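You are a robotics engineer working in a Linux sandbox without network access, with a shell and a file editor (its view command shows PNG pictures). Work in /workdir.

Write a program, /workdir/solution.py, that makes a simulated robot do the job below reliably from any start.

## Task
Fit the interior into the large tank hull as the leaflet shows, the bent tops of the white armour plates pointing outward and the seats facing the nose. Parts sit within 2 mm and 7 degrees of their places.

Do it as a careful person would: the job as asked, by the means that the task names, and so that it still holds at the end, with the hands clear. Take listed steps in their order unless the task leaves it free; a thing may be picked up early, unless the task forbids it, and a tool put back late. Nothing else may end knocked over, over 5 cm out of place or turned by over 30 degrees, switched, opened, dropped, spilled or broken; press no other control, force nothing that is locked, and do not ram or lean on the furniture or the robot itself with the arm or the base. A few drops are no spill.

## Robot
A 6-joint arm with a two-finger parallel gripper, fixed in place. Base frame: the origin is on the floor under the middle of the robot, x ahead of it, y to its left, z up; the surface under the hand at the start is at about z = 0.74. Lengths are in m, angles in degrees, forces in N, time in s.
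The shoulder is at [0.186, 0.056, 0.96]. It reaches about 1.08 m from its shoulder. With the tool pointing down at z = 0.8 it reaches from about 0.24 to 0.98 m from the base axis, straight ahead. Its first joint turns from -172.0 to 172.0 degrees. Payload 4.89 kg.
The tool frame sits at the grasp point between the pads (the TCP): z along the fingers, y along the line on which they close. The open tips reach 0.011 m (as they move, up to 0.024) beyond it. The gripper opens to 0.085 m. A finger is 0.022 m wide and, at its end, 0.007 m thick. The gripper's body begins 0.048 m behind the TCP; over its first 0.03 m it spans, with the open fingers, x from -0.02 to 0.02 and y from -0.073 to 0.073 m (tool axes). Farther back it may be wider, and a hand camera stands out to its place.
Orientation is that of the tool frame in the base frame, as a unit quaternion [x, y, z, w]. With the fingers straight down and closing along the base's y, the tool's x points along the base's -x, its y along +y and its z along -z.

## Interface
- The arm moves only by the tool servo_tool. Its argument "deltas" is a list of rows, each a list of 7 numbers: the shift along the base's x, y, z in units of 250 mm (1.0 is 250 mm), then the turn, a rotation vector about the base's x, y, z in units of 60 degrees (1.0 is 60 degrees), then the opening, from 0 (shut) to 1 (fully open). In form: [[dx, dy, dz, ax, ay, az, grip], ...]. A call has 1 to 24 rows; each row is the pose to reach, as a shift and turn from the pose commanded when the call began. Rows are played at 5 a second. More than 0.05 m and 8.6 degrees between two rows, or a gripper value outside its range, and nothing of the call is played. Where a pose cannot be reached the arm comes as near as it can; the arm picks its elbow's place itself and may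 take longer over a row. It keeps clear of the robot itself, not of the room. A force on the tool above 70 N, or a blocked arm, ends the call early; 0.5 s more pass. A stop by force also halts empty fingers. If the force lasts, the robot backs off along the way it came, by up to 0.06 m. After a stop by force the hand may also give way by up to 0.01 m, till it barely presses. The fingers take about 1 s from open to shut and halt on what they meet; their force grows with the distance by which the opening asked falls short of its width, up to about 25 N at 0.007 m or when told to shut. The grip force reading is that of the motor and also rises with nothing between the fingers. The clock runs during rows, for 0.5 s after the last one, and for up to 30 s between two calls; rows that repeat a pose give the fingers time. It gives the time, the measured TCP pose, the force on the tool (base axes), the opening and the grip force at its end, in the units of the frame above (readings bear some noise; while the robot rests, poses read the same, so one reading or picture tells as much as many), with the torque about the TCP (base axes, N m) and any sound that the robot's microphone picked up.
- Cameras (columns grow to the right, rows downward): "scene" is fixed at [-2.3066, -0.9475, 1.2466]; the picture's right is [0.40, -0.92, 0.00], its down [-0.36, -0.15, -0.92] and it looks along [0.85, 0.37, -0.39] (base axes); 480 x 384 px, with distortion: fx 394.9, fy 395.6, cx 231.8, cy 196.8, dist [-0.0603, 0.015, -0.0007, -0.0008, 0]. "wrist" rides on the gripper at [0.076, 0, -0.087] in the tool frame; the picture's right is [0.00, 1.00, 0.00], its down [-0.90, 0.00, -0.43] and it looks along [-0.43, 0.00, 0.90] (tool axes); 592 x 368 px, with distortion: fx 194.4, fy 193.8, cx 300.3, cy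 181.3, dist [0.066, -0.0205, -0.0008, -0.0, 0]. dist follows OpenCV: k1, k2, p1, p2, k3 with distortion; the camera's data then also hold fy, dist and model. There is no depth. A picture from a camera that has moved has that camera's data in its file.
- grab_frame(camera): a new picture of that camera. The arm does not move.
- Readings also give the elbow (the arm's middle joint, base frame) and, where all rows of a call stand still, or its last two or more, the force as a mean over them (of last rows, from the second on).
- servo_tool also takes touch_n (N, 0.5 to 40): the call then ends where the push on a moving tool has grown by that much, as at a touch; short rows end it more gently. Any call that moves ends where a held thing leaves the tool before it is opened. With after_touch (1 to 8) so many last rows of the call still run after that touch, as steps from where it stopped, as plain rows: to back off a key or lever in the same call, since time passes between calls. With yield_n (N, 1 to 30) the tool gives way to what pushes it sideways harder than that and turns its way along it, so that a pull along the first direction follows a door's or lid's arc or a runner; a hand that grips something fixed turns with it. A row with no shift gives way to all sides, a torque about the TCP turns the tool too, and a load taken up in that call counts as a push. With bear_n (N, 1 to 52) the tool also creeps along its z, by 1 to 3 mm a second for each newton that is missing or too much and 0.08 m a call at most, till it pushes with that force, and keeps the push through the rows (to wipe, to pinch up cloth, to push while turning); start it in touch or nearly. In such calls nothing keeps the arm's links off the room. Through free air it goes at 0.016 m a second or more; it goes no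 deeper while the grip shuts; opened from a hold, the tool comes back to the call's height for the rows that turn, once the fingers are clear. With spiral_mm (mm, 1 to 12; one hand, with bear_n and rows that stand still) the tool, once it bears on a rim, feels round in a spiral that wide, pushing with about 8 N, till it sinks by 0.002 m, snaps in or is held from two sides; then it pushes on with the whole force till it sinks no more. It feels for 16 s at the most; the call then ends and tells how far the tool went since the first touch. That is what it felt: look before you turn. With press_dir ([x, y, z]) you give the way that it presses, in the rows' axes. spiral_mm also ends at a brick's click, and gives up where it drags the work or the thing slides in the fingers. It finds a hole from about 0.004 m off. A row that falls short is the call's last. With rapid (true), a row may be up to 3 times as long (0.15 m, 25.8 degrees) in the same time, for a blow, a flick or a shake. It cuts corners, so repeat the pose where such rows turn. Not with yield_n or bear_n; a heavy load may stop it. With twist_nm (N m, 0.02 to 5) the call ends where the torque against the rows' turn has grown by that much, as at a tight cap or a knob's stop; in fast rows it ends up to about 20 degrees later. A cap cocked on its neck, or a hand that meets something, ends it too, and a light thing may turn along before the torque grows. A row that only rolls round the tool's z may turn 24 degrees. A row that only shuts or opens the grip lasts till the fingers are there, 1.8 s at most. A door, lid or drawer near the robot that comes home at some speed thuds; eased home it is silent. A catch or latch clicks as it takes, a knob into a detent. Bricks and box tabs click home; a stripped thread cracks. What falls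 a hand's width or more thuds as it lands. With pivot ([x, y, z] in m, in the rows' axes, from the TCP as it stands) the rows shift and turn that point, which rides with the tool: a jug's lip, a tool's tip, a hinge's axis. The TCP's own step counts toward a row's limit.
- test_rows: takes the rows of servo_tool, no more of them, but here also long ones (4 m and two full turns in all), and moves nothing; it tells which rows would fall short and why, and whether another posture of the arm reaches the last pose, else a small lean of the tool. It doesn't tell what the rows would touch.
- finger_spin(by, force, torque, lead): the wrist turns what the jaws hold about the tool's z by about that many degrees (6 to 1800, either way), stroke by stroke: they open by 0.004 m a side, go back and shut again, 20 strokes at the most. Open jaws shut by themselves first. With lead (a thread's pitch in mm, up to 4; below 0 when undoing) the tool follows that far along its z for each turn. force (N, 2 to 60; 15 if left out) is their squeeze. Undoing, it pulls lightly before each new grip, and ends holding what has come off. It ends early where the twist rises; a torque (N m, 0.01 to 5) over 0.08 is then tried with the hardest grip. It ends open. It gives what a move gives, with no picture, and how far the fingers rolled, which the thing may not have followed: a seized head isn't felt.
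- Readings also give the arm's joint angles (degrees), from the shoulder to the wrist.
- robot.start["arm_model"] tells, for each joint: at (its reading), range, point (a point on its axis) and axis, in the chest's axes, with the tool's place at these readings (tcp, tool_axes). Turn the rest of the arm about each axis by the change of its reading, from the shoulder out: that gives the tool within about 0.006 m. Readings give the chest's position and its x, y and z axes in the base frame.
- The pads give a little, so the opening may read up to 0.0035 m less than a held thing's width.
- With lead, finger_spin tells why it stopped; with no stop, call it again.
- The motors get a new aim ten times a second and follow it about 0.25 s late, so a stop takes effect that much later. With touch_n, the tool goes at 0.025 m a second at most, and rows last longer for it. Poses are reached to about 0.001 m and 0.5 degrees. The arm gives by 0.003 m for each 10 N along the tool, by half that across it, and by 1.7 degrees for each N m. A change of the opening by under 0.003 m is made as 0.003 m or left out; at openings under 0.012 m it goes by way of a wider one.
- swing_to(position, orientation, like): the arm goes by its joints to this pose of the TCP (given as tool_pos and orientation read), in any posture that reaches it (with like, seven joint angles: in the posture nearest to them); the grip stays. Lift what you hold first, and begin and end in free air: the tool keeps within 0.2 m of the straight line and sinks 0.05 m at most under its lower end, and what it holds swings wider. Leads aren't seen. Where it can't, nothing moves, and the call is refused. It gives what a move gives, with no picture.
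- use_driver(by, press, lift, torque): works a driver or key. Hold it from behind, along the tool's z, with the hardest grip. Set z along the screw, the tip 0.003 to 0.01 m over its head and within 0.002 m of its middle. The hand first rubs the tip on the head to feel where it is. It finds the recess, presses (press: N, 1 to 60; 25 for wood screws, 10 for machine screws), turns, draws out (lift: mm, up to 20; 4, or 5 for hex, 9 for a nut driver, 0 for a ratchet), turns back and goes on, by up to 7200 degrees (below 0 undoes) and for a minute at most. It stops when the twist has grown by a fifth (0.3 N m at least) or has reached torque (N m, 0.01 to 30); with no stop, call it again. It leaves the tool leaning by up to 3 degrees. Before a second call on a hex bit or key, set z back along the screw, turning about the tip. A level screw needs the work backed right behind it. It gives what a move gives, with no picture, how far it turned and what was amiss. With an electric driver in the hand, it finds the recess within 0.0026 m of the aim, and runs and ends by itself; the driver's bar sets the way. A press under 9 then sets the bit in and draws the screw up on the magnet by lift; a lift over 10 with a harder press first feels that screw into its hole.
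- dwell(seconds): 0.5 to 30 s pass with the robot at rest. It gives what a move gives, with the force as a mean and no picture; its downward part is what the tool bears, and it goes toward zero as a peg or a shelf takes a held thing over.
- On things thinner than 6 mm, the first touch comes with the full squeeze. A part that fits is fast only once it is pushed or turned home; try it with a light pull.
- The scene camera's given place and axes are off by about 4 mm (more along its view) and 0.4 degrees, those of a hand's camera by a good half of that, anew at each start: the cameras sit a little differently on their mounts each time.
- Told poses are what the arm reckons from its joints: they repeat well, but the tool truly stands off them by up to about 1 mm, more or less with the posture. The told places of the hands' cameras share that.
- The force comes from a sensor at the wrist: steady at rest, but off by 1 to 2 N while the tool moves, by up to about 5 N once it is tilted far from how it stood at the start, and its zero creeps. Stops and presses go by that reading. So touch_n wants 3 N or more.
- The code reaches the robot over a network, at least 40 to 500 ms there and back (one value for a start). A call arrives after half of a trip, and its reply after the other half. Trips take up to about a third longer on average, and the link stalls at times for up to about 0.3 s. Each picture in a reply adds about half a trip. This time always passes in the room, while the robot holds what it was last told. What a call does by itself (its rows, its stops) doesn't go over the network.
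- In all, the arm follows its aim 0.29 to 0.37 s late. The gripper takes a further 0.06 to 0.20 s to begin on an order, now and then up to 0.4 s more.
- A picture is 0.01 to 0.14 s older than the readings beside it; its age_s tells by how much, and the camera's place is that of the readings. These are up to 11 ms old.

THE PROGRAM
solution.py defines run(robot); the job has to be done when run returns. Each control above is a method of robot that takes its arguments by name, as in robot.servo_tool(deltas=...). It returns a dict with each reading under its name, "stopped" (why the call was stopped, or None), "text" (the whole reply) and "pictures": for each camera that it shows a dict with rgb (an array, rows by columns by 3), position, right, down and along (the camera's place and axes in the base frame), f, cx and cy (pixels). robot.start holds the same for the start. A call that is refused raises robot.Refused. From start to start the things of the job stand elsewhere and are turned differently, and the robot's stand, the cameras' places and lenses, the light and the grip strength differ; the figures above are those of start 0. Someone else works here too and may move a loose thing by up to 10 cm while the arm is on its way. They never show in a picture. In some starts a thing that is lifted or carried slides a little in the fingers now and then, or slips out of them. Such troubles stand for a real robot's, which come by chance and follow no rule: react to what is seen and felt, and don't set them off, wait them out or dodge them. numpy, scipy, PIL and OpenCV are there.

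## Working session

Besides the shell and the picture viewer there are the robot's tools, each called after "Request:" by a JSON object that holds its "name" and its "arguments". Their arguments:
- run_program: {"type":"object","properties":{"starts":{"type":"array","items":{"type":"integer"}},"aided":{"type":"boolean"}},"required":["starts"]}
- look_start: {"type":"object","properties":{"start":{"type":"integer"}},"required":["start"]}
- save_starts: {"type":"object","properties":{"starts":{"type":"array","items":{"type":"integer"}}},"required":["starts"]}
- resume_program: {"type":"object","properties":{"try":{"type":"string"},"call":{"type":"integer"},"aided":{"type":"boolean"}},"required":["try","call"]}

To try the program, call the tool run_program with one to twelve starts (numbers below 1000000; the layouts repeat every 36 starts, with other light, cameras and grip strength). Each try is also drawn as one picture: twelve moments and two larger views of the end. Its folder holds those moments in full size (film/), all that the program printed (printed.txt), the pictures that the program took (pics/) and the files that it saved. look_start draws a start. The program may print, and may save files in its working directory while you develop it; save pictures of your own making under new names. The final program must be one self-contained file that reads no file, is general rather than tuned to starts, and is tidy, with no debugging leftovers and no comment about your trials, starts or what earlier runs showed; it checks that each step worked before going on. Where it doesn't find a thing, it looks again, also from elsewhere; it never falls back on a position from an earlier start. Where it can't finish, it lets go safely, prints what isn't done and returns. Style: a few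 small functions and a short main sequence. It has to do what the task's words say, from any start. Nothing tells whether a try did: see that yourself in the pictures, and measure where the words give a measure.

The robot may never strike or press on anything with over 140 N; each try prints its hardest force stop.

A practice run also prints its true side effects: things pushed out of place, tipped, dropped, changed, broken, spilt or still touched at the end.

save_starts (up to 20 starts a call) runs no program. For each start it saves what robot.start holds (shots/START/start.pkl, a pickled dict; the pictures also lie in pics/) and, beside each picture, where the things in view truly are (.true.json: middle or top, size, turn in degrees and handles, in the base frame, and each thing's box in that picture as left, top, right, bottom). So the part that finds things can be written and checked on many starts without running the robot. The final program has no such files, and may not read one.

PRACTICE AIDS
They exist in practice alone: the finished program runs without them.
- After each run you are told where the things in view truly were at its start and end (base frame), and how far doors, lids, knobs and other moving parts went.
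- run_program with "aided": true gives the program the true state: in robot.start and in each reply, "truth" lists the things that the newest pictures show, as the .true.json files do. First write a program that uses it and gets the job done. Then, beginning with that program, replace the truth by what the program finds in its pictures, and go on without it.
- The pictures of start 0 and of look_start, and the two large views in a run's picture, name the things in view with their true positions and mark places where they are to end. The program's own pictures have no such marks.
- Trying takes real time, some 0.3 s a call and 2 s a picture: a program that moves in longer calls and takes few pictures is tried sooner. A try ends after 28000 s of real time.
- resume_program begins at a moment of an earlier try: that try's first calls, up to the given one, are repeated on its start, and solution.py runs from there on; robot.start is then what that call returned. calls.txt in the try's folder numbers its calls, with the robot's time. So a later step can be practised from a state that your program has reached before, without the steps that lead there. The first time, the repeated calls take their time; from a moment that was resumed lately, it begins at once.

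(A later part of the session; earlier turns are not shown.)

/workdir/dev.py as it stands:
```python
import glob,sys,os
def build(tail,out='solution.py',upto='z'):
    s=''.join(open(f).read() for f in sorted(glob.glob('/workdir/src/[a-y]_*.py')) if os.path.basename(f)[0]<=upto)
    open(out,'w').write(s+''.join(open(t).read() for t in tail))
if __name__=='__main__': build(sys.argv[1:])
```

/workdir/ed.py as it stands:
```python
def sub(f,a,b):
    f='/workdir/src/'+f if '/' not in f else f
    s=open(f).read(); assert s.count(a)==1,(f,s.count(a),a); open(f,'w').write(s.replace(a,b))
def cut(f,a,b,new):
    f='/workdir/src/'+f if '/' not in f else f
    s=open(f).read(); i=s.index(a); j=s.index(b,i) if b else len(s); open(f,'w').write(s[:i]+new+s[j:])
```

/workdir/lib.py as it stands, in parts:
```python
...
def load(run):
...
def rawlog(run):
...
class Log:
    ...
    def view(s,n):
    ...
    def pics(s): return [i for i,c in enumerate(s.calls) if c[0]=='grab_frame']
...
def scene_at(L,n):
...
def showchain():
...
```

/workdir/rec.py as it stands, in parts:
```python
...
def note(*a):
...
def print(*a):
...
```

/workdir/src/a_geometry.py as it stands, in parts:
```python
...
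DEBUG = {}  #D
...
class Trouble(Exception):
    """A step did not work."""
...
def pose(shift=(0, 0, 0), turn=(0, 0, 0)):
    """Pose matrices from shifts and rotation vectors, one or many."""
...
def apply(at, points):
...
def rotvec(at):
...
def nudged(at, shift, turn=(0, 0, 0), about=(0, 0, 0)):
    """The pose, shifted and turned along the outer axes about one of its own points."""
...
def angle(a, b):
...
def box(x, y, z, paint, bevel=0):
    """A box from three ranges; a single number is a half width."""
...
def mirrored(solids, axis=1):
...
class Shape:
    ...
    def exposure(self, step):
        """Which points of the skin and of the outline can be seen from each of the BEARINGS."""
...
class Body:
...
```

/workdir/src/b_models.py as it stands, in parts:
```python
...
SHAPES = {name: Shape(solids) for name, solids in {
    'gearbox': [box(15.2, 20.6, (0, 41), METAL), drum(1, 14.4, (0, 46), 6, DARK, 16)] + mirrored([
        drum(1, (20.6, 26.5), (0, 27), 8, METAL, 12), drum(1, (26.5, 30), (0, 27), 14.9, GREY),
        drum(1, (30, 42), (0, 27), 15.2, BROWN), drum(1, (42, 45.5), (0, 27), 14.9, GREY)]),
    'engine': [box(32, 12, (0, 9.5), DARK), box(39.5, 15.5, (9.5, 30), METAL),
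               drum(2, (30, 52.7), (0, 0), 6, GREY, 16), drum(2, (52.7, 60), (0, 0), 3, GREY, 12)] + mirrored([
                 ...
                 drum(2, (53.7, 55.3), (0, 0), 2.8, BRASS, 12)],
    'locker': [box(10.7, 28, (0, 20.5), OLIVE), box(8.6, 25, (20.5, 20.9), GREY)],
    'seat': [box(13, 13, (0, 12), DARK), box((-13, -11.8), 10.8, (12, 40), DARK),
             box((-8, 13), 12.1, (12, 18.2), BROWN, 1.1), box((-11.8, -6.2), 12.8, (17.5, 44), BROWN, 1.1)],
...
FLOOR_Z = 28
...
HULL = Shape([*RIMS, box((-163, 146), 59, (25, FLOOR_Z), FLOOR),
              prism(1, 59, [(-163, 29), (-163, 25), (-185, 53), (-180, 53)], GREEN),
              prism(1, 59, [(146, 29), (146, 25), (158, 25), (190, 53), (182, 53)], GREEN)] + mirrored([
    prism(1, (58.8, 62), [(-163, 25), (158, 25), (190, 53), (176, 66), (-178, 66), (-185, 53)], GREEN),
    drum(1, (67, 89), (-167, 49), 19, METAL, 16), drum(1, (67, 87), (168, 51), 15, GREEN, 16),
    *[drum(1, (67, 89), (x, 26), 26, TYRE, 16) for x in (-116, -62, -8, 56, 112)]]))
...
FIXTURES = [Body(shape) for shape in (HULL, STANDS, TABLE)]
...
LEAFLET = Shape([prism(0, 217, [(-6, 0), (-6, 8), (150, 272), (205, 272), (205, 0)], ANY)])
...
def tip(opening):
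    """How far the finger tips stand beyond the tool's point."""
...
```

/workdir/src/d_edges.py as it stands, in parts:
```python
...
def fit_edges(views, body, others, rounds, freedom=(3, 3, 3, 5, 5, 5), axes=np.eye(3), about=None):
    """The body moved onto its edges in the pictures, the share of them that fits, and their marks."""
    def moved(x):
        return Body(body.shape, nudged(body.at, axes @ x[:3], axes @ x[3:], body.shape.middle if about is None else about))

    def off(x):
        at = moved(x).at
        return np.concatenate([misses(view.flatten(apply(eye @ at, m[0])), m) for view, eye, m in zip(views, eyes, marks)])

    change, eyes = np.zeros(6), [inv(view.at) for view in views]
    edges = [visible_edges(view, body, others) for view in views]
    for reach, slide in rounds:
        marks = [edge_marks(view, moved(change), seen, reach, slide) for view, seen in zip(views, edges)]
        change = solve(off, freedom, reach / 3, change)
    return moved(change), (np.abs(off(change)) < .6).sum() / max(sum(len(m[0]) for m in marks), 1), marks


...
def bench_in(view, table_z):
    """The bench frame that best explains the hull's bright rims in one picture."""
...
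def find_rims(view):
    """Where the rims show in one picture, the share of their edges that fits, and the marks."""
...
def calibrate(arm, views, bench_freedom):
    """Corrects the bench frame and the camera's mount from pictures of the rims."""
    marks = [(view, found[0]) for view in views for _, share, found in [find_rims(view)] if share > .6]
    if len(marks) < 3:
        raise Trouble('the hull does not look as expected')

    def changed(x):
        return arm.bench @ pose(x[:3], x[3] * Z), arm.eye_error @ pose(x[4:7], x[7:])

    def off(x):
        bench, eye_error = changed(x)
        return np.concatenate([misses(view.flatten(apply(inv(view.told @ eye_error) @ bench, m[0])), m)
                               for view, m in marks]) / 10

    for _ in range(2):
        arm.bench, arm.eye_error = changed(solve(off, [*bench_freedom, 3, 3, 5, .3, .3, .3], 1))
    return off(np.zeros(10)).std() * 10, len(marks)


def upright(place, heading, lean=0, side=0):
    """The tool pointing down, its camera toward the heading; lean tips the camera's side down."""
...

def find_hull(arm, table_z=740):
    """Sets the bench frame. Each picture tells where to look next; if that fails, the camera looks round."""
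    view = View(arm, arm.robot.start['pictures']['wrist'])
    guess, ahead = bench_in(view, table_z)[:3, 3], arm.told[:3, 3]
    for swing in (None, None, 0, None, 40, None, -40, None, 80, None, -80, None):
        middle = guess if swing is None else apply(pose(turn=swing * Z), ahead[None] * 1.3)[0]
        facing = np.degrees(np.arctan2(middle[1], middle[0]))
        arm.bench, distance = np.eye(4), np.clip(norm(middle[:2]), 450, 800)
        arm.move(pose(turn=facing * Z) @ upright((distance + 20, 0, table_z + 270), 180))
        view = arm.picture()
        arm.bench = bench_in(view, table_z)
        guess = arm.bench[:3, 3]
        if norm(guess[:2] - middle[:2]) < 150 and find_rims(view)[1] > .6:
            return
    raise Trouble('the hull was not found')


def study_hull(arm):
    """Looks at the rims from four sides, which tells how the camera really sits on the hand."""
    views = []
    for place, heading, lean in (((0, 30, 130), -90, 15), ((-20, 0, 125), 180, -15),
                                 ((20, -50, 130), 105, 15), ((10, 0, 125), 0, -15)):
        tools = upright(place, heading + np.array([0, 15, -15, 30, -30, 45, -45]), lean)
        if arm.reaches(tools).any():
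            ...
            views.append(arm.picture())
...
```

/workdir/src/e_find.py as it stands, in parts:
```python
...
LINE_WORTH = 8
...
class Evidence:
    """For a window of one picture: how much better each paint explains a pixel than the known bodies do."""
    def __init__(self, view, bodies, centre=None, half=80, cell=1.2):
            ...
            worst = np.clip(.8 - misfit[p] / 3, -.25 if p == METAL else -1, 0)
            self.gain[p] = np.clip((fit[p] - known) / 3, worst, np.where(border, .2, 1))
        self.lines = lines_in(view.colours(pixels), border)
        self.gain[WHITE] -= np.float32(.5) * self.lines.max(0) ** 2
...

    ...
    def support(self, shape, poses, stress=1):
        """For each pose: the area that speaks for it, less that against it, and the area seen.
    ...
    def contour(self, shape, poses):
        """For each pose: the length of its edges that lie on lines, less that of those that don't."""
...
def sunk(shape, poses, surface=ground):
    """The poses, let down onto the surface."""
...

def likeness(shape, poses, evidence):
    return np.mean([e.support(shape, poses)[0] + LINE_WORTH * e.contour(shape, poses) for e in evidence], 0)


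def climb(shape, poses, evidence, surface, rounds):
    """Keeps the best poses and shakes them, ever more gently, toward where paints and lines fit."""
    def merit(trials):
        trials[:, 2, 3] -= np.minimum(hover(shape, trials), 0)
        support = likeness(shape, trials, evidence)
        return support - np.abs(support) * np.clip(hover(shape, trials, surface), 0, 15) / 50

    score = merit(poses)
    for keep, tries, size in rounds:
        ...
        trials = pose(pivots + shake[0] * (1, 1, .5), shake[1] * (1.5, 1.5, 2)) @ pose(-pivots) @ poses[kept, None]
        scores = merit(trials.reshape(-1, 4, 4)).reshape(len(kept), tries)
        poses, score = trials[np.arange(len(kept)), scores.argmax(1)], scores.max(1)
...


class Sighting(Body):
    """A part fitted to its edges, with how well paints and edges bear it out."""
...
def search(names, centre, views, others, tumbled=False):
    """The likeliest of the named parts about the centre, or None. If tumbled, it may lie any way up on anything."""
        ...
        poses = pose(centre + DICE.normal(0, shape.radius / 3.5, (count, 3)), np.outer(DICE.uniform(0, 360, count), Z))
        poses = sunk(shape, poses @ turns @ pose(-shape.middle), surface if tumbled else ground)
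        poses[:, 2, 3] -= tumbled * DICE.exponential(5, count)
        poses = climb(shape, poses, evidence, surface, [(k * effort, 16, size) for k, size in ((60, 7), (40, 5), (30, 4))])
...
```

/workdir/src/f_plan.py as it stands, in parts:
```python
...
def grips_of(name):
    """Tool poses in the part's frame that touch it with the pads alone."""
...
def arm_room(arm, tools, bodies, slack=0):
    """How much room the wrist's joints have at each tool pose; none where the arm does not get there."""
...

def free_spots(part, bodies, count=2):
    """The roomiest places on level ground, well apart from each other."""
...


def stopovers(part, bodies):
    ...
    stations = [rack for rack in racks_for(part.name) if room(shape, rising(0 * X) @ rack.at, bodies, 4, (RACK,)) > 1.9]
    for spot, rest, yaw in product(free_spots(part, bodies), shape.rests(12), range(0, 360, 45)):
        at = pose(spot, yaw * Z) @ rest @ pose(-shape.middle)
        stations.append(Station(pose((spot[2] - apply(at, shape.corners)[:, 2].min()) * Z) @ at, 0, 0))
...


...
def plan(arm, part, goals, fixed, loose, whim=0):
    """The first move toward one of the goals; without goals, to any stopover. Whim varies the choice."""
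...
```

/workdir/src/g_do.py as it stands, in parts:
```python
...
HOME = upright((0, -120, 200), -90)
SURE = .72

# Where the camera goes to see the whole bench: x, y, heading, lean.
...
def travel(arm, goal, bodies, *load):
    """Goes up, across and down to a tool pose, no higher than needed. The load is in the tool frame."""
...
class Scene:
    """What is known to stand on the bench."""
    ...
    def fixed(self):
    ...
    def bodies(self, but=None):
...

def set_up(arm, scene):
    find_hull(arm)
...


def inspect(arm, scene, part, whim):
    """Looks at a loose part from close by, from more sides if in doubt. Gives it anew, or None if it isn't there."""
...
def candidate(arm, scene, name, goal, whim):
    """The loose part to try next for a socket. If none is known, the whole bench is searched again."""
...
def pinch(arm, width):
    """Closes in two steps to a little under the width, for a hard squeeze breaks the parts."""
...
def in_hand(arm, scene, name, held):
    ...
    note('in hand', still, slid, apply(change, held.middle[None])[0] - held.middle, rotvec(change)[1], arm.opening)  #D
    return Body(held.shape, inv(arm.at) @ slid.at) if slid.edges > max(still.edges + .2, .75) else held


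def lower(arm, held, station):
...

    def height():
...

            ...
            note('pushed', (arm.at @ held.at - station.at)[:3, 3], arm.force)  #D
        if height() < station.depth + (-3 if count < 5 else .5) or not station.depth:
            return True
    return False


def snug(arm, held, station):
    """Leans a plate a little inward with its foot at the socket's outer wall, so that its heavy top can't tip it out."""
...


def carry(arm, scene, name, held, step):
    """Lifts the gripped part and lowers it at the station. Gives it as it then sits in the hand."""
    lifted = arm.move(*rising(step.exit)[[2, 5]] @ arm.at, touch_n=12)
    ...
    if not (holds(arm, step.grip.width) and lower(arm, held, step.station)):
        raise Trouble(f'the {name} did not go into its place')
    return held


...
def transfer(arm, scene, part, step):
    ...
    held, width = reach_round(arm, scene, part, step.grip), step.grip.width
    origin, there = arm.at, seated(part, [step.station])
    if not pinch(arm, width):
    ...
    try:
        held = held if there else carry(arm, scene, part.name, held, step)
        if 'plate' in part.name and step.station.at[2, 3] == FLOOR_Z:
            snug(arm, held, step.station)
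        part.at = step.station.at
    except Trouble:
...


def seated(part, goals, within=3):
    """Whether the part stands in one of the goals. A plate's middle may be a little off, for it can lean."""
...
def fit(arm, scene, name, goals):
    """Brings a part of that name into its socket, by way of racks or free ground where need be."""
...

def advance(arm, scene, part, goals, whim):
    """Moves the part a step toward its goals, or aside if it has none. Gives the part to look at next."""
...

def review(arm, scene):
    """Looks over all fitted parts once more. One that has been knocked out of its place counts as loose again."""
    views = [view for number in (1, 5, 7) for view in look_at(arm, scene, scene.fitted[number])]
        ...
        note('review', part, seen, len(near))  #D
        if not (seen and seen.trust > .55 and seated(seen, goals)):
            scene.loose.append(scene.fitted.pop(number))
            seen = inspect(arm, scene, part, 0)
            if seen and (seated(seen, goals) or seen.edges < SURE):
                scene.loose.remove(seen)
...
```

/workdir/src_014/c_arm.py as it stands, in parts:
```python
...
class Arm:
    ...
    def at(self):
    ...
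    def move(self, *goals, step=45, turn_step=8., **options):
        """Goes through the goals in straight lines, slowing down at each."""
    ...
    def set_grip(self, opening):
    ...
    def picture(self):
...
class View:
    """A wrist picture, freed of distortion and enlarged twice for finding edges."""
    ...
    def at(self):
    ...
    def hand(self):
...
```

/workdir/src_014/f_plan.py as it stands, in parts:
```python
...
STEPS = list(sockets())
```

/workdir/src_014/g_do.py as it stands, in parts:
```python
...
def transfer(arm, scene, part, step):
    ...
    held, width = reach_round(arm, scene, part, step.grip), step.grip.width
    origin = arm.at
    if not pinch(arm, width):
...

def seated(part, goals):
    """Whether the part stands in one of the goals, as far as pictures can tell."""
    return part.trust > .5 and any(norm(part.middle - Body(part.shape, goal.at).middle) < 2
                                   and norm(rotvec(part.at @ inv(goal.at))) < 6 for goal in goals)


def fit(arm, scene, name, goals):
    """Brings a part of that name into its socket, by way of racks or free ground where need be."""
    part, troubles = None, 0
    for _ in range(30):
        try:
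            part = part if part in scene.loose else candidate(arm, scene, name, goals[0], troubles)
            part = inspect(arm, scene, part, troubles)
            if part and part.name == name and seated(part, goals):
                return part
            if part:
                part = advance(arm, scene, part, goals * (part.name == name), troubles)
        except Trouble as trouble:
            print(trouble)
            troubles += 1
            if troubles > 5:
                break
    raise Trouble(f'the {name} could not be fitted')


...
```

```bash
cd /workdir && python3 - <<'E'
from ed import *
# memory
cut('e_find.py','def likeness(','def climb(','''def likeness(shape, poses, evidence):
    return np.mean([e.support(shape, poses)[0] + LINE_WORTH * e.contour(shape, poses) for e in evidence], 0)


def batched(function, poses, size=500):
    return np.concatenate([function(poses[first:first + size]) for first in range(0, len(poses), size)])


''')
sub('e_find.py','score = merit(poses)','score = batched(merit, poses)')
sub('e_find.py','scores = merit(trials.reshape(-1, 4, 4)).reshape','scores = batched(merit, trials.reshape(-1, 4, 4)).reshape')
sub('e_find.py','''        poses = sunk(shape, poses @ turns @ pose(-shape.middle), surface if tumbled else ground)
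''','''        poses = batched(lambda some: sunk(shape, some, surface if tumbled else ground), poses @ turns @ pose(-shape.middle))
''')
# paints
sub('e_find.py','''            self.gain[p] = np.clip((fit[p] - known) / 3, worst, np.where(border, .2, 1))
''','''            best = np.clip(1.45 - misfit[p] / 7, .5, 1)
            self.gain[p] = np.clip((fit[p] - known) / 3, worst, np.where(border, .2, best))
''')
sub('b_models.py',"""    'locker': [box(10.7, 28, (0, 20.5), OLIVE), box(8.6, 25, (20.5, 20.9), GREY)],""",
"""    'locker': [box(10.7, 28, (0, 20.5), OLIVE), box(8.6, 25, (20.5, 20.9), GREY)]
    + mirrored([box(10.9, (15.8, 19), (11.5, 20), METAL)]),""")
# few visible edges
sub('d_edges.py','''    return moved(change), (np.abs(off(change)) < .6).sum() / max(sum(len(m[0]) for m in marks), 1), marks
''','''    return moved(change), (np.abs(off(change)) < .6).sum() / max(sum(len(m[0]) for m in marks), least * len(views)), marks
''')
sub('d_edges.py','''    change, eyes = np.zeros(6), [inv(view.at) for view in views]
''','''    change, eyes, least = np.zeros(6), [inv(view.at) for view in views], 1.5 * body.shape.radius
''')
E
cat > t.py <<'E'
from lib import *
import resource
for nm,sh in SHAPES.items(): print(nm,round(sh.radius),np.percentile(sh.exposure(2)[1].sum(1),[0,50]),end='; ')
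print()
L=Log('020_start107')
for ns,c in (((155,157),(417,94,6)),((174,176),(-360,-150,10)),((193,195),(-360,-150,10)),((215,217),(-360,-150,28)),((240,242),(28,0,38))):
    vs=[L.view(n) for n in ns]; s=search(['locker'],np.array(c,float),vs,FIXTURES); ev=[Evidence(v,FIXTURES,s.middle) for v in vs]
    alt=[Sighting('locker',nudged(s.at,0,a*s.at[:3,1],s.shape.middle),vs,ev,FIXTURES) for a in (0,90,180,270)]
    print([(a.at[:3,2].round(1),round(a.paints,2),round(a.edges,2),round(a.merit)) for a in alt][0],[(round(float(a.paints),2),round(float(a.edges),2),round(a.merit)) for a in alt])
L=Log('020_start101'); vs=[L.view(n) for n in (41,43,45,47)]
print(resource.getrusage(0).ru_maxrss/1e3)
t=time.time(); s=search(['gearbox'],np.array([-300,-170,26.]),vs,FIXTURES,True); print(s.edges,time.time()-t,resource.getrusage(0).ru_maxrss/1e3)
E
python3 t.py; cat tf.py
```

```text
gearbox 48 [233. 405.]; engine 47 [304. 473.]; air cleaner 18 [ 96. 143.]; radiator 47 [ 86.  253.5]; locker 32 [109. 193.]; seat 29 [ 88. 165.]; fan bulkhead 62 [211. 305.]; engine bulkhead 62 [213. 457.]; long plate 39 [108.  200.5]; medium plate 35 [ 96. 180.]; short plate 32 [ 88.  163.5]; 
(array([0.4, 0.2, 0.9]), np.float32(0.93), np.float64(0.87), 1686) [(0.93, 0.87, 1686), (0.64, 0.7, 776), (0.84, 0.84, 1478), (0.85, 0.79, 1361)]
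(array([-0.7, -0.7,  0. ]), np.float32(0.94), np.float64(0.73), 1142) [(0.94, 0.73, 1142), (0.67, 0.52, 475), (0.93, 0.74, 1133), (0.94, 0.61, 867)]
(array([-0.,  0., -1.]), np.float32(0.97), np.float64(0.83), 1620) [(0.97, 0.83, 1620), (0.92, 0.63, 1017), (0.69, 0.57, 631), (0.91, 0.59, 885)]
(array([ 0.7, -0.7,  0. ]), np.float32(0.92), np.float64(0.8), 1244) [(0.92, 0.8, 1244), (0.85, 0.61, 716), (0.78, 0.54, 539), (0.87, 0.57, 678)]
(array([0., 0., 1.]), np.float32(0.75), np.float64(0.87), 1240) [(0.75, 0.87, 1240), (0.25, 0.69, 294), (0.29, 0.84, 458), (0.19, 0.66, 201)]
270.328
0.6883561643835616 18.170519828796387 270.328
from lib import *
ALL=[s[0] for s in SOCKETS]+['air cleaner']
def test(run,verbose=False):
    arm,views,log,extra=load(run); k=10 if run<'009' else 12; calibrate(arm,views[-k-4:],(5,5,1.5,2)); T=truths(arm,views); leaf=find_leaflet(views[-7:-5] if k==12 else [views[i] for i in (-10,-9,-6,-5,-4,-1)]) if balance_white(arm,views[-k:]) is None else 0; views=views[-k:]; print(leaf.at[:3,3].round(),rotvec(leaf.at)[2].round(),end=' '); print(arm.bench[:3,3],rotvec(arm.bench)[2].round(2),end=' ')
    t=time.time(); F=find_parts(ALL,views,FIXTURES+[leaf]); t=time.time()-t
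    bad=0; used=set(); worst=[0,0,1,1]
    for f in F:
        c=[(norm(f.middle-x[1]),i) for i,x in enumerate(T) if x[0]==f.name]; d,i=min(c) if c else (99,0); x=T[i]
        tilt=float(angle(f.at[:3,2],Z)); ok=d<2.5 and abs(min(tilt,180-tilt)-min(x[3],180-x[3]))<5
        if d<15: used.add(i)
        if ok: worst=[max(worst[0],d),max(worst[1],abs(tilt-x[3])),min(worst[2],f.paints),min(worst[3],f.edges)]
        if verbose or not ok: print('   ',f.name,f.middle.round(),'d %.1f tilt %.0f/%.0f paints %.2f edges %.2f'%(d,tilt,x[3],f.paints,f.edges),'' if ok else 'BAD')
    for i,x in enumerate(T):
        if i not in used: print('    MISSED',x[0],x[1].round(),x[3])
    print(run,len(F),'%.0fs'%t,np.round(worst,2),flush=True)
    pickle.dump((arm.bench,leaf.at,[(f.name,f.at) for f in F]),open('runs/%s/found.pkl'%run,'wb'))
    return arm,views,F,T
if __name__=='__main__':
    for r in sys.argv[1:]: test(r if '_' in r else '008_start'+r,len(sys.argv)==2)
```

```bash
cd /workdir && python3 - <<'E'
from ed import *
sub('d_edges.py','1.5 * body.shape.radius','2 * body.shape.radius')
sub('d_edges.py','if share > .6]','if share > .48]')
cut('d_edges.py','def find_hull(','def study_hull(','''def find_hull(arm, table_z=740):
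    """Sets the bench frame. Each picture tells where to look next; if that fails, the hand feels its way round."""
    view, ahead = View(arm, arm.robot.start['pictures']['wrist']), arm.told[:3, 3]
    arm.bench = bench_in(view, table_z)
    sure = find_rims(view)[1] > .48
    for swing in (None, None, -30, None, 30, None, -60, None, 60, None):
        middle = arm.bench[:3, 3] if swing is None or sure else pose(turn=swing * Z)[:3, :3] @ ahead * 1.3
        facing = np.degrees(np.arctan2(middle[1], middle[0]))
        arm.bench, distance = np.eye(4), np.clip(norm(middle[:2]), 450, 800)
        arm.move(pose(turn=facing * Z) @ upright((distance + 20, 0, table_z + 270), 180), **{} if sure else {'touch_n': 8})
        view = arm.picture()
        arm.bench = bench_in(view, table_z)
        sure = find_rims(view)[1] > .48
        if sure and norm(arm.bench[:2, 3] - middle[:2]) < 150:
            return
    raise Trouble('the hull was not found')


''')
# stopovers
sub('f_plan.py','def free_spots(part, bodies, count=2):','def free_spots(part, bodies, count=4):')
sub('f_plan.py','''    for spot, rest, yaw in product(free_spots(part, bodies), shape.rests(12), range(0, 360, 45)):
''','''    firm = [rest[2] for rest in shape.rests(12)] + [part.at[2]]
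    rests = [rest for rest in shape.rests() if angle(np.array(firm)[:, :3], rest[2, :3]).min() < 10]
    for spot, rest, yaw in product(free_spots(part, bodies), rests, range(0, 360, 45)):
''')
sub('g_do.py','SURE = .72\n','')
sub('g_do.py','''def set_up(''','''def clear_fit(name):
    """The share of a part's edges that fits when its pose is right. Dark, rounded parts show fewer."""
    return .6 if name in ('gearbox', 'seat', 'radiator') else .72


def set_up(''')
sub('g_do.py','< SURE:\n            views','< clear_fit(seen.name):\n            views')
sub('g_do.py','seen.edges < SURE','seen.edges < clear_fit(seen.name)')
sub('g_do.py','max(still.edges + .2, .75)','max(still.edges + .2, clear_fit(name) + .03)')
sub('g_do.py','''        if height() < station.depth + (-3 if count < 5 else .5) or not station.depth:
''','''        if height() < (station.depth - 3 if count < 5 else max(station.depth, 7.5) + .5) or not station.depth:
''')
E
cat > t.py <<'E'
from lib import *
L=Log('020_start109'); sc=scene_at(L,426); arm=L.arm
part=[p for p in sc.loose if p.name=='seat'][0]; loose=[p for p in sc.loose if p is not part]; fixed=sc.fixed()
print(free_spots(part,fixed+loose)); grips_of('seat')
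t=time.time(); plan(arm,part,STEPS[8][1],fixed,loose); print(showchain(),time.time()-t)
E
python3 t.py; cat tp.py | head -40
```

```text
[array([360.,   0.,   0.]), array([-480.,    0.,   -8.]), array([240., -90.,   0.]), array([-480., -150.,   -8.])]
[351,10 d0 t91 w26 L11 h-30 c1.6] [344,15 d0 t90 w26 L11 h-45 c1.6] [344,15 d0 t90 w26 L56 h135 c3.6] [122,-21 d5 t0 w26 L34 h180 c4.6] n6 4.093886613845825
from lib import *
class A:
    def __init__(s,b): s.bench=b
    reaches=Arm.reaches
def named(n,at):
    b=Body(SHAPES[n],at); b.name=n; return b
def desc(chain):
    o=[]
    for st,g,c in chain:
        t=st.at@g.at; o.append('[%d,%d d%d w%.0f L%.0f h%.0f c%.1f]'%(*st.at[:2,3],st.depth,g.width,angle(t[:3,2],-Z),np.degrees(np.arctan2(t[1,0],t[0,0])),c))
    return ' '.join(o)
def test(run,only=None):
    bench,leaf,F=pickle.load(open('runs/%s/found.pkl'%run,'rb')); arm=A(bench)
    loose=[named(*f) for f in F]; fixed=FIXTURES+[Body(LEAFLET,leaf)]
    for name,goals in sockets():
        c=[p for p in loose if p.name==name]
        if not c: print('none',name); continue
        part=c[0]; loose.remove(part); t=time.time()
        if only is None or only in name:
          try:
            step=plan(arm,part,goals,fixed,loose); chain,n=DEBUG['chain']
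            print(run[-3:],name[:9],'t%.0f'%angle(part.at[:3,2],Z),'%.1fs n%d'%(time.time()-t,n),desc(chain),step.exit.round() if step.exit.any() else '',step.blocker and 'BLOCK '+step.blocker.name or '',flush=True)
          except Trouble as e: print(run[-3:],name,part.middle.round(),'FAIL %.1fs'%(time.time()-t),flush=True)
        fixed.append(named(name,goals[0].at))
if __name__=='__main__':
    for r in sys.argv[1:]:
        r,_,only=r.partition(':'); test(r if '_' in r else '008_start'+r,only or None)
```

```bash
cd /workdir && cat m_snug.py | head -50; cat > res.py <<'E'


def restore(robot, run, n):
    f, k, state = open('/workdir/runs/%s/log.pk' % run, 'rb'), -1, None
    while k <= n:
        try: item = pickle.load(f)
        except EOFError: break
        if item[0] != 'note': k += 1
        elif item[4]: state = item
    arm, scene = Arm(robot), Scene()
    arm.bench, arm.eye_error, arm.cast_of_light = state[3]
    arm.grip = round(arm.opening)
    def S(nm, at):
        b = Body(SHAPES[nm], at); b.name = nm; b.views = []; b.edges = b.trust = .9; return b
    scene.fixtures += [Body(LEAFLET, a) for a in state[4][0]]
    scene.fitted = {k: S(*v) for k, v in state[4][1].items()}; scene.loose = [S(*v) for v in state[4][2]]
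    DEBUG['arm'], DEBUG['scene'] = arm, scene
    return arm, scene


def true_plates(arm, robot):
    out = []
    for t in robot.grab_frame(camera='wrist').get('truth', []):
        if 'armour' in t['name']:
            c = apply(inv(arm.bench), np.array([t['centre']]) * 1000)[0]
            out.append((c[1] < 0, round(c[0]), '%d/%.1f' % (t['tilt'], abs(c[1]) - 50.4)))
    return ' '.join(o[2] for o in sorted(out))
E
cat > m_push.py <<'E'


def nudge(arm, scene, goal, deep):
    arm.grip = 32
    tools = goal.at @ upright((0, 0, 48 + tip(32)), np.array([0, 180, 0, 180, 0, 180]), np.array([0, 0, 12, 12, -12, -12]))
    tools = tools[arm_room(arm, tools, scene.bodies()) > 0][:2]
    tool, out = min(tools, key=lambda t: norm(t - arm.at)), goal.at[:3, 1]
    travel(arm, pose(25 * Z + 3 * out) @ tool, scene.bodies())
    arm.move(pose(3 * out) @ tool, pose(-4 * out) @ tool, touch_n=4)
    arm.move(pose(-(5.2 + deep) * out) @ tool, step=1, touch_n=3)
    note('nudged', deep, (arm.at - tool)[:3, 3] @ out + 5.2, arm.force @ arm.bench[:3, :3] @ out)
    arm.move(pose(-2 * out) @ tool, step=1.5)
    arm.move(pose(25 * Z) @ tool)


def _run(robot):
    arm, scene = restore(robot, '020_start102', 583)
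    look = upright((60, 0, 170), -90)
    travel(arm, look, scene.bodies()); print('first', true_plates(arm, robot))
    for depths in ((2, 3, 4, 5, 4, 3), (4, 5, 6, 3, 5, 6), (5, 4, 5, 4, 6, 4)):
        for (name, goals), deep in zip(STEPS[-6:], depths):
            nudge(arm, scene, goals[0], deep)
        travel(arm, look, scene.bodies())
        for k in range(5):
            print(depths, robot.time, true_plates(arm, robot))
            robot.dwell(seconds=30)
E
python3 dev.py rec.py res.py m_push.py
```

```text
def _run(robot):
    arm, scene = Arm(robot), Scene()
    DEBUG['arm'], DEBUG['scene'] = arm, scene
    set_up(arm, scene)
    name, goals = STEPS[11 if robot.start['tool_pos'][1] < -.33 else 14]
    part = inspect(arm, scene, candidate(arm, scene, name, goals[0], 0), 0)
    step = plan(arm, part, goals, scene.fixed(), [o for o in scene.loose if o is not part], 0)
    note('plan', part, DEBUG['chain'])
    held = reach_round(arm, scene, part, step.grip)
    width = step.grip.width
    pinch(arm, width)
    scene.loose.remove(part)
    held = carry(arm, scene, name, held, step)

    def truth():
        T = [t for t in robot.grab_frame(camera='wrist')['truth'] if name.split()[0] in t['name']]
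        return min(((apply(inv(arm.bench), np.array([t['centre']]) * 1000)[0] - Body(part.shape, step.station.at).middle, t['tilt']) for t in T), key=lambda p: norm(p[0]))

    res = {}
    for rep in range(4):
        for v in (None, (0, 0), (.9, 0), (.9, 1), (1.5, 1), (.6, 2), (0, 2), (1.3, 2.5)):
            if v:
                SNUG[:] = v
                snug(arm, held, step.station)
            f = norm(arm.force)
            arm.set_grip(opened(width, True))
            robot.dwell(seconds=1)
            c, t = truth()
            res.setdefault(v, []).append('t%d(F%.0f z%.0f)' % (t, f, c[2]))
            if norm(c) > 5:
                note('lost', v, res)
                return
            arm.move(step.station.at @ inv(held.at), step=3)
            pinch(arm, width)
            arm.move(pose(3 * Z) @ arm.at, step=3)
            arm.move(pose(-2 * Z) @ step.station.at @ inv(held.at), step=1.3, touch_n=3.5)
    for v in res:
        note('RES', v, *res[v])
```

Request:
{"name": "resume_program", "arguments": {"try": "020_start102", "call": 583, "aided": true}}

```text
start 102: the program ran to its end; ended at 2040 s after 125 calls; force stops 0; side effects: none; picture: runs/021_start102/film.png
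truly, at the start (base frame, m): model gearbox middle [0.626, -0.349, 0.774], turned 40.0 degrees; model engine middle [0.701, -0.228, 0.778], turned -134.0 degrees; round air cleaner middle [0.341, -0.492, 0.754], turned -93.0 degrees; fan bulkhead middle [0.707, -0.431, 0.775], turned -135.0 degrees; engine bulkhead middle [0.36, -0.778, 0.775], turned -135.0 degrees; model radiator middle [0.768, -0.365, 0.776], turned -135.0 degrees; floor locker middle [0.21, -0.805, 0.758], turned -20.0 degrees; crew seat middle [0.211, -0.934, 0.762], turned -107.0 degrees; long inner armour plate middle [0.538, -0.34, 0.776], turned 45.0 degrees; medium inner armour plate middle [0.274, -0.619, 0.755], turned 51.0 degrees; short inner armour plate middle [0.737, -0.345, 0.754], turned -38.0 degrees; floor locker middle [0.276, -0.967, 0.75], turned -58.0 degrees; crew seat middle [0.127, -0.823, 0.762], turned 24.0 degrees; long inner armour plate middle [0.384, -0.511, 0.776], turned -135.0 degrees; short inner armour plate middle [0.174, -0.662, 0.754], turned 89.0 degrees
truly, at the end (base frame, m): model gearbox middle [0.617, -0.486, 0.802], turned 45.0 degrees; model engine middle [0.557, -0.546, 0.806], turned 45.0 degrees; round air cleaner middle [0.558, -0.546, 0.835], turned -69.0 degrees; fan bulkhead middle [0.595, -0.508, 0.803], turned -135.0 degrees; engine bulkhead middle [0.52, -0.583, 0.803], turned -135.0 degrees; model radiator middle [0.588, -0.577, 0.804], turned 45.0 degrees; floor locker middle [0.496, -0.607, 0.786], turned -135.0 degrees; crew seat middle [0.445, -0.688, 0.798], turned -135.0 degrees; long inner armour plate middle [0.46, -0.574, 0.804], turned 45.0 degrees; medium inner armour plate middle [0.492, -0.68, 0.804], turned -135.0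 degrees; short inner armour plate middle [0.393, -0.642, 0.804], turned 45.0 degrees; model radiator middle [0.526, -0.515, 0.804], turned -135.0 degrees; floor locker middle [0.467, -0.637, 0.786], turned -135.0 degrees; crew seat middle [0.415, -0.659, 0.798], turned -135.0 degrees; long inner armour plate middle [0.529, -0.643, 0.804], turned -135.0 degrees; medium inner armour plate middle [0.423, -0.612, 0.804], turned 45.0 degrees
first 5/2.4 5/2.5 3/1.4 3/1.4 1/0.6
(2, 3, 4, 5, 4, 3) 1433.4 5/2.4 5/2.5 5/-1.4 5/-2.2 1/0.6
(2, 3, 4, 5, 4, 3) 1464.4 5/2.4 5/2.5 5/-1.4 5/-2.2 1/0.6
(2, 3, 4, 5, 4, 3) 1495.4 5/2.4 5/2.5 5/-1.4 5/-2.2 1/0.6
(2, 3, 4, 5, 4, 3) 1526.5 5/2.4 5/2.5 5/-1.4 5/-2.2 1/0.6
(2, 3, 4, 5, 4, 3) 1557.5 5/2.4 5/2.5 5/-1.4 5/-2.2 1/0.6
(4, 5, 6, 3, 5, 6) 1659.3 5/-1.8 5/-1.8 5/-1.4 5/-2.2 5/-2.2
(4, 5, 6, 3, 5, 6) 1690.3 5/-1.8 5/-1.8 5/-1.4 5/-2.2 5/-2.2
(4, 5, 6, 3, 5, 6) 1721.4 5/-1.8 5/-1.8 5/-1.4 5/-2.2 5/-2.2
(4, 5, 6, 3, 5, 6) 1752.4 5/-1.8 5/-1.8 5/-1.4 5/-2.2 5/-2.2
(4, 5, 6, 3, 5, 6) 1783.4 5/-1.8 5/-1.8 5/-1.4 5/-2.2 5/-2.2
(5, 4, 5, 4, 6, 4) 1884.6 5/-1.8 5/-1.8 5/-1.4 5/-2.2 5/-2.2
(5, 4, 5, 4, 6, 4) 1915.7 5/-1.8 5/-1.8 5/-1.4 5/-2.2 5/-2.2
(5, 4, 5, 4, 6, 4) 1946.7 5/-1.8 5/-1.8 5/-1.4 5/-2.2 5/-2.2
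(5, 4, 5, 4, 6, 4) 1977.7 5/-1.8 5/-1.8 5/-1.4 5/-2.2 5/-2.2
(5, 4, 5, 4, 6, 4) 2008.7 5/-1.8 5/-1.8 5/-1.4 5/-2.2 5/-2.2
```

```bash
cd /workdir && python3 - <<'E'
from ed import *
cut('g_do.py','def snug(','def carry(','')
sub('g_do.py','origin, there = arm.at, seated(part, [step.station])','origin = arm.at')
sub('g_do.py','''        held = held if there else carry(arm, scene, part.name, held, step)
        if 'plate' in part.name and step.station.at[2, 3] == FLOOR_Z:
            snug(arm, held, step.station)
''','''        carry(arm, scene, part.name, held, step)
''')
sub('g_do.py','''    """Lifts the gripped part and lowers it at the station. Gives it as it then sits in the hand."""''','''    """Lifts the gripped part and lowers it at the station."""''')
sub('g_do.py','''        raise Trouble(f'the {name} did not go into its place')
    return held
''','''        raise Trouble(f'the {name} did not go into its place')
''')
cut('g_do.py','def seated(','def advance(','''def seated(part, goals):
    return any(norm((part.at - goal.at)[:3, 3]) < 2 and norm(rotvec(part.at @ inv(goal.at))) < 7.5 for goal in goals)


def fit(arm, scene, name, goals):
    """Brings a part of that name into its socket, by way of racks or free ground where need be."""
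    part, troubles = None, 0
    for _ in range(30):
        try:
            part = part if part in scene.loose else candidate(arm, scene, name, goals[0], troubles)
            part = inspect(arm, scene, part, troubles)
            if part and part.name == name and seated(part, goals):
                return part
            if part:
                part = advance(arm, scene, part, goals * (part.name == name), troubles)
        except Trouble as trouble:
            print(trouble)
            troubles += 1
            if troubles > 7:
                break
    raise Trouble(f'the {name} could not be fitted')


''')
sub('g_do.py','def review(','''def straighten(arm, scene, socket):
    """A plate's heavy top tips it over in the socket's play, unless its foot is set against the outer wall."""
    arm.grip = 26
    tools = socket @ upright((0, 4.4, 47 + tip(26)), np.array([0, 180] * 3), np.repeat([0, 10, -10], 2))
    tool = min(tools[arm_room(arm, tools, scene.bodies()) > 0][:2], key=lambda tool: norm(tool - arm.at))
    travel(arm, pose(22 * Z) @ tool, scene.bodies())
    if arm.move(tool, touch_n=4) and pinch(arm, 12.8):
        arm.move(socket @ pose(SNUG[0] * Y + .4 * Z, SNUG[1] * X) @ inv(socket) @ tool, step=1)
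    arm.set_grip(22)
    arm.move(pose(22 * Z) @ arm.at, step=12)


SNUG = [1.3, 2.5]


def review(''')
sub('g_do.py','''        if not (seen and seen.trust > .55 and seated(seen, goals)):''','''        if seen and not (seen.trust > .5 and seated(seen, goals)):''')
sub('g_do.py','''        review(arm, scene)
''','''        for _, (socket,) in STEPS[-6:]:
            straighten(arm, scene, socket.at)
        review(arm, scene)
''')
E
cat > m_push.py <<'E'


def _run(robot):
    arm, scene = restore(robot, '020_start107', 703)
    look = upright((80, -20, 170), -90)
    travel(arm, look, scene.bodies()); print('first', true_plates(arm, robot))
    for v in ((1.3, 2.5), (.6, 2), (1.9, 2.5), (1.3, 1.7), (1.3, 3.3)):
        SNUG[:] = v
        t = robot.time
        for _, (socket,) in STEPS[-6:]:
            straighten(arm, scene, socket.at)
        travel(arm, look, scene.bodies())
        for k in range(3):
            print(v, round(robot.time - t), true_plates(arm, robot))
            robot.dwell(seconds=30)
E
sed -i "s/if 'armour' in t\['name'\]:/if 'armour' in t['name']:/" res.py; python3 dev.py rec.py res.py m_push.py
```

```text
(no output)
```

Request:
{"name": "resume_program", "arguments": {"try": "020_start107", "call": 703, "aided": true}}

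```text
start 107: the program ran to its end; ended at 2423 s after 247 calls; force stops 0; side effects: none; picture: runs/022_start107/film.png
truly, at the start (base frame, m): model gearbox middle [0.6, -0.281, 0.774], turned 73.0 degrees; model engine middle [0.753, -0.237, 0.776], turned -87.0 degrees; round air cleaner middle [0.228, -0.651, 0.754], turned -104.0 degrees; fan bulkhead middle [0.707, -0.431, 0.775], turned -135.0 degrees; engine bulkhead middle [0.361, -0.778, 0.775], turned -135.0 degrees; model radiator middle [0.768, -0.365, 0.776], turned -135.0 degrees; floor locker middle [0.288, -0.949, 0.754], turned -107.0 degrees; crew seat middle [0.316, -0.786, 0.77], turned -156.0 degrees; long inner armour plate middle [0.538, -0.34, 0.776], turned 45.0 degrees; medium inner armour plate middle [0.403, -0.418, 0.754], turned -68.0 degrees; short inner armour plate middle [0.627, -0.377, 0.754], turned 113.0 degrees; model radiator middle [0.806, -0.403, 0.776], turned -135.0 degrees; floor locker middle [0.141, -0.833, 0.75], turned -140.0 degrees; crew seat middle [0.245, -0.817, 0.77], turned 38.0 degrees; long inner armour plate middle [0.384, -0.512, 0.776], turned -135.0 degrees; medium inner armour plate middle [0.294, -0.54, 0.754], turned 117.0 degrees
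truly, at the end (base frame, m): model gearbox middle [0.616, -0.486, 0.802], turned 45.0 degrees; model engine middle [0.556, -0.546, 0.806], turned -135.0 degrees; round air cleaner middle [0.556, -0.546, 0.835], turned 166.0 degrees; fan bulkhead middle [0.595, -0.508, 0.803], turned -135.0 degrees; engine bulkhead middle [0.52, -0.583, 0.803], turned 45.0 degrees; model radiator middle [0.587, -0.578, 0.804], turned -135.0 degrees; floor locker middle [0.496, -0.607, 0.786], turned 45.0 degrees; crew seat middle [0.444, -0.689, 0.798], turned -135.0 degrees; long inner armour plate middle [0.457, -0.572, 0.804], turned 45.0 degrees; medium inner armour plate middle [0.42, -0.61, 0.804], turned 45.0 degrees; short inner armour plate middle [0.389, -0.64, 0.804], turned 45.0 degrees; model radiator middle [0.526, -0.516, 0.804], turned -135.0 degrees; floor locker middle [0.466, -0.637, 0.786], turned -135.0 degrees; crew seat middle [0.415, -0.66, 0.798], turned -135.0 degrees; long inner armour plate middle [0.532, -0.646, 0.804], turned -135.0 degrees; medium inner armour plate middle [0.494, -0.684, 0.804], turned -135.0 degrees
first 5/1.5 5/2.2 5/3.0 2/1.6 0/0.9
(1.3, 2.5) 78 5/3.0 5/2.9 5/1.6 1/0.2 1/0.2
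(1.3, 2.5) 109 5/3.0 5/2.9 5/1.6 1/0.2 1/0.2
(1.3, 2.5) 140 5/3.0 5/2.9 5/1.6 1/0.2 1/0.2
(0.6, 2) 77 5/3.0 5/3.6 1/0.2 5/0.9 5/0.9
(0.6, 2) 108 5/3.0 5/3.6 1/0.2 5/0.9 5/0.9
(0.6, 2) 140 5/3.0 5/3.6 1/0.2 5/0.9 5/0.9
(1.9, 2.5) 77 5/2.2 5/1.5 5/2.3 5/3.0 5/3.1
(1.9, 2.5) 108 5/2.2 5/1.5 5/2.3 5/3.0 5/3.1
(1.9, 2.5) 139 5/2.2 5/1.5 5/2.3 5/3.0 5/3.1
(1.3, 1.7) 76 5/2.2 5/1.5 5/3.0 3/2.3 5/3.1
(1.3, 1.7) 107 5/2.2 5/1.5 5/3.0 3/2.3 5/3.1
(1.3, 1.7) 138 5/2.2 5/1.5 5/3.0 3/2.3 5/3.1
(1.3, 3.3) 79 5/3.0 5/2.9 5/1.6 5/0.9 5/1.6
(1.3, 3.3) 110 5/3.0 5/2.9 5/1.6 5/0.9 5/1.6
(1.3, 3.3) 141 5/3.0 5/2.9 5/1.6 5/0.9 5/1.6
```

```bash
cd /workdir && cat > t.py <<'E'
from lib import *
for s in (102,105,107):
    L=Log('020_start%d'%s); out=[]
    for n,k,x in L.notes:
        if k=='SEATED':
            sc=scene_at(L,n); ps=[p for p in L.pics() if p<=n][-2:]; vs=[L.view(p) for p in ps]
            b,sh,m=fit_edges(vs,Body(HULL),list(sc.fitted.values()),((2.5,0),(1.5,0),(1,0)),(2,2,.02,.01,.01,.3),about=0*X)
            out.append('%d:%.1f,%.1f,%.2f(%.2f)'%(n,*b.at[:2,3],rotvec(b.at)[2],sh))
    print(s,' '.join(out))
E
python3 t.py; python3 sh.py 022_start107 0 999 . 100 | head -5; python3 - <<'E'
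import sys; sys.path.insert(0,'/workdir')
from lib import *
L=Log('020_start107'); b=L.arm.bench
C=[l for l in rawlog('022_start107') if l[0]!='note']
for n,c in enumerate(C[:52]):
    if c[0]=='servo_tool':
        r=c[2]; p=apply(inv(b),np.array([r['tool_pos']])*1000)[0]; print(n,p.round(1),(np.array(r['force'])@b[:3,:3]).round(1),round(r['opening']*1000,1),r['stopped'] and 'S' or '',end=' | ')
E
```

```text
102 71:0.0,0.3,-0.03(0.84) 93:-0.0,0.0,-0.10(0.86) 115:-0.0,0.3,-0.03(0.86) 154:-0.3,-0.7,0.14(0.82) 175:0.1,-0.3,0.05(0.85) 208:-0.1,-0.4,0.05(0.95) 232:-0.1,-0.2,-0.02(0.90) 254:-0.0,-0.0,0.03(0.86) 283:-0.0,-0.1,0.05(0.79) 304:-0.3,-0.2,0.08(0.89) 325:-0.6,0.2,0.06(0.74) 348:0.6,-0.4,-0.06(0.81) 390:0.7,-0.2,-0.10(0.76) 446:0.4,-0.0,-0.01(0.81) 468:0.2,0.1,-0.12(0.79) 509:0.3,0.1,-0.10(0.64) 567:0.6,-0.1,0.14(0.63)
105 68:-0.4,0.2,0.00(0.82) 89:-0.1,0.1,-0.02(0.85) 110:-0.0,-0.1,-0.00(0.95) 131:-0.2,-0.1,0.00(0.88) 152:-0.3,-0.0,-0.04(0.75) 173:-0.1,0.2,-0.04(0.93) 194:0.0,0.1,0.04(0.94) 216:0.1,0.1,-0.12(0.85) 239:0.1,-0.1,-0.13(0.79) 262:-1.2,-0.4,-0.12(0.83) 284:-1.3,-0.5,-0.08(0.82) 313:0.4,-0.3,-0.23(0.80) 370:0.2,-0.4,-0.25(0.90) 433:0.3,-0.4,-0.14(0.87) 455:0.1,-0.1,-0.26(0.85) 509:0.1,-0.6,-0.16(0.85) 556:0.1,-0.2,-0.09(0.62)
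107 61:-0.2,0.1,-0.02(0.90) 82:-0.2,-0.1,-0.02(0.88) 103:0.1,0.1,-0.00(0.96) 124:-0.1,0.0,-0.01(0.88) 153:0.2,0.4,0.10(0.78) 242:0.5,-0.2,-0.01(0.97) 263:0.4,-0.1,-0.01(0.96) 284:0.5,-0.1,-0.14(0.93) 306:0.6,-0.4,-0.17(0.90) 329:-0.1,-0.5,-0.12(0.94) 351:-0.4,-0.8,0.06(0.84) 386:-0.0,-0.9,0.11(0.89) 449:0.1,-0.8,0.08(0.96) 538:0.9,-0.8,-0.17(0.61) 561:1.0,-0.7,-0.21(0.86) 614:0.8,-0.6,-0.26(0.74) 687:0.8,-0.8,-0.11(0.63)
2 PRINT first 5/1.5 5/2.2 5/3.0 2/1.6 0/.9
46 PRINT (1.3, 2.5) 78 5/3.0 5/2.9 5/1.6 1/.2 1/.2
48 PRINT (1.3, 2.5) 109 5/3.0 5/2.9 5/1.6 1/.2 1/.2
50 PRINT (1.3, 2.5) 140 5/3.0 5/2.9 5/1.6 1/.2 1/.2
95 PRINT (.6, 2) 77 5/3.0 5/3.6 1/.2 5/.9 5/.9
1 [ 79.9 -19.9 170.1] [0.1 1.1 0.6] 18.5  | 3 [ 30.3  50.6 121.4] [1.1 0.1 0.6] 26.3  | 4 [29.2 50.7 99. ] [0.5 0.9 1.2] 26.3  | 5 [29.2 50.7 98.9] [0.5 1.1 1.2] 15.1  | 6 [29.2 50.7 98.9] [0.4 1.1 0.9] 13.2  | 7 [29.8 48.2 99.3] [-0.5  0.1  1.6] 13.2  | 8 [30.8 48.1 99.3] [0.3 1.4 1.8] 22.4  | 9 [ 30.7  48.3 120.9] [0.1 1.8 0.5] 22.4  | 10 [ 82.8  50.  121.3] [-0.4  0.8  0.8] 26.3  | 11 [82.4 50.5 99.1] [0.8 0.6 1.6] 26.3  | 12 [82.5 50.4 99.2] [0.8 0.5 1.6] 15.1  | 13 [82.4 50.5 99.2] [0.6 0.4 1.6] 12.9  | 14 [82.8 48.2 99.5] [-0.4  0.   1.7] 12.9  | 15 [82.9 48.5 99.7] [0.5 2.2 1.4] 22.4  | 16 [ 83.1  48.7 121.2] [0.1 0.4 0.1] 22.4  | 17 [126.3  50.3 121.7] [1.3 1.2 1. ] 26.3  | 18 [125.7  49.9  98.7] [0.6 0.8 1.8] 26.3  | 19 [125.8  50.   98.8] [0.1 0.8 0.9] 15.1  | 20 [125.8  50.   98.8] [0.  0.6 1. ] 12.9  | 21 [125.8  48.6  99. ] [0.2 0.2 0.7] 12.9  | 22 [125.8  49.4  99.4] [0.8 0.5 0.4] 22.4  | 23 [125.7  49.4 121.2] [0.  0.8 0.8] 22.4  | 24 [ 30.1 -50.7 120.8] [0.6 0.6 0.9] 26.3  | 25 [ 30.  -50.1  98.8] [-0.4  1.1  1.1] 26.3  | 26 [ 30.1 -50.2  99. ] [-0.6  1.2  1.5] 15.1  | 27 [ 30.1 -50.3  99. ] [-0.5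  1.1  1.4] 13.2  | 28 [ 30.6 -48.3  99.8] [0.7 2.4 0.7] 13.2  | 29 [ 30.5 -48.9  99.8] [0.5 1.1 0.3] 22.4  | 30 [ 30.1 -49.1 121.7] [-0.6  0.6  0.3] 22.4  | 31 [ 82.8 -49.5 120.9] [0.5 0.5 1.4] 26.3  | 32 [ 83.5 -50.7  99.2] [0.4 1.3 1.3] 26.3  | 33 [ 83.6 -50.7  99.3] [-0.1  1.3  1.4] 15.1  | 34 [ 83.5 -50.8  99.3] [0.  1.3 1.3] 13.2  | 35 [ 83.  -48.3  99.5] [0.6 1.  0.7] 13.2  | 36 [ 83.  -48.3  99.5] [-0.5  0.8  0.4] 22.4  | 37 [ 83.  -48.5 121.3] [0.5 1.1 0.7] 22.4  | 38 [126.3 -50.4 121.5] [0.7 1.4 2. ] 26.3  | 39 [125.8 -50.3  98.9] [-0.3  1.3  0.5] 26.3  | 40 [125.8 -50.3  99. ] [-0.4  1.3  0.4] 15.1  | 41 [125.8 -50.3  99. ] [-0.3  1.4  0.7] 13.2  | 42 [126.  -48.6  99.3] [-0.8  2.2  0.9] 13.2  | 43 [126.  -48.9  99.2] [-0.2  1.1  0.7] 22.4  | 44 [125.9 -48.4 120.9] [ 0.5  1.1 -0.2] 22.4  | 45 [ 79.7 -19.9 170. ] [0.6 1.  0.5] 22.4  | 
```

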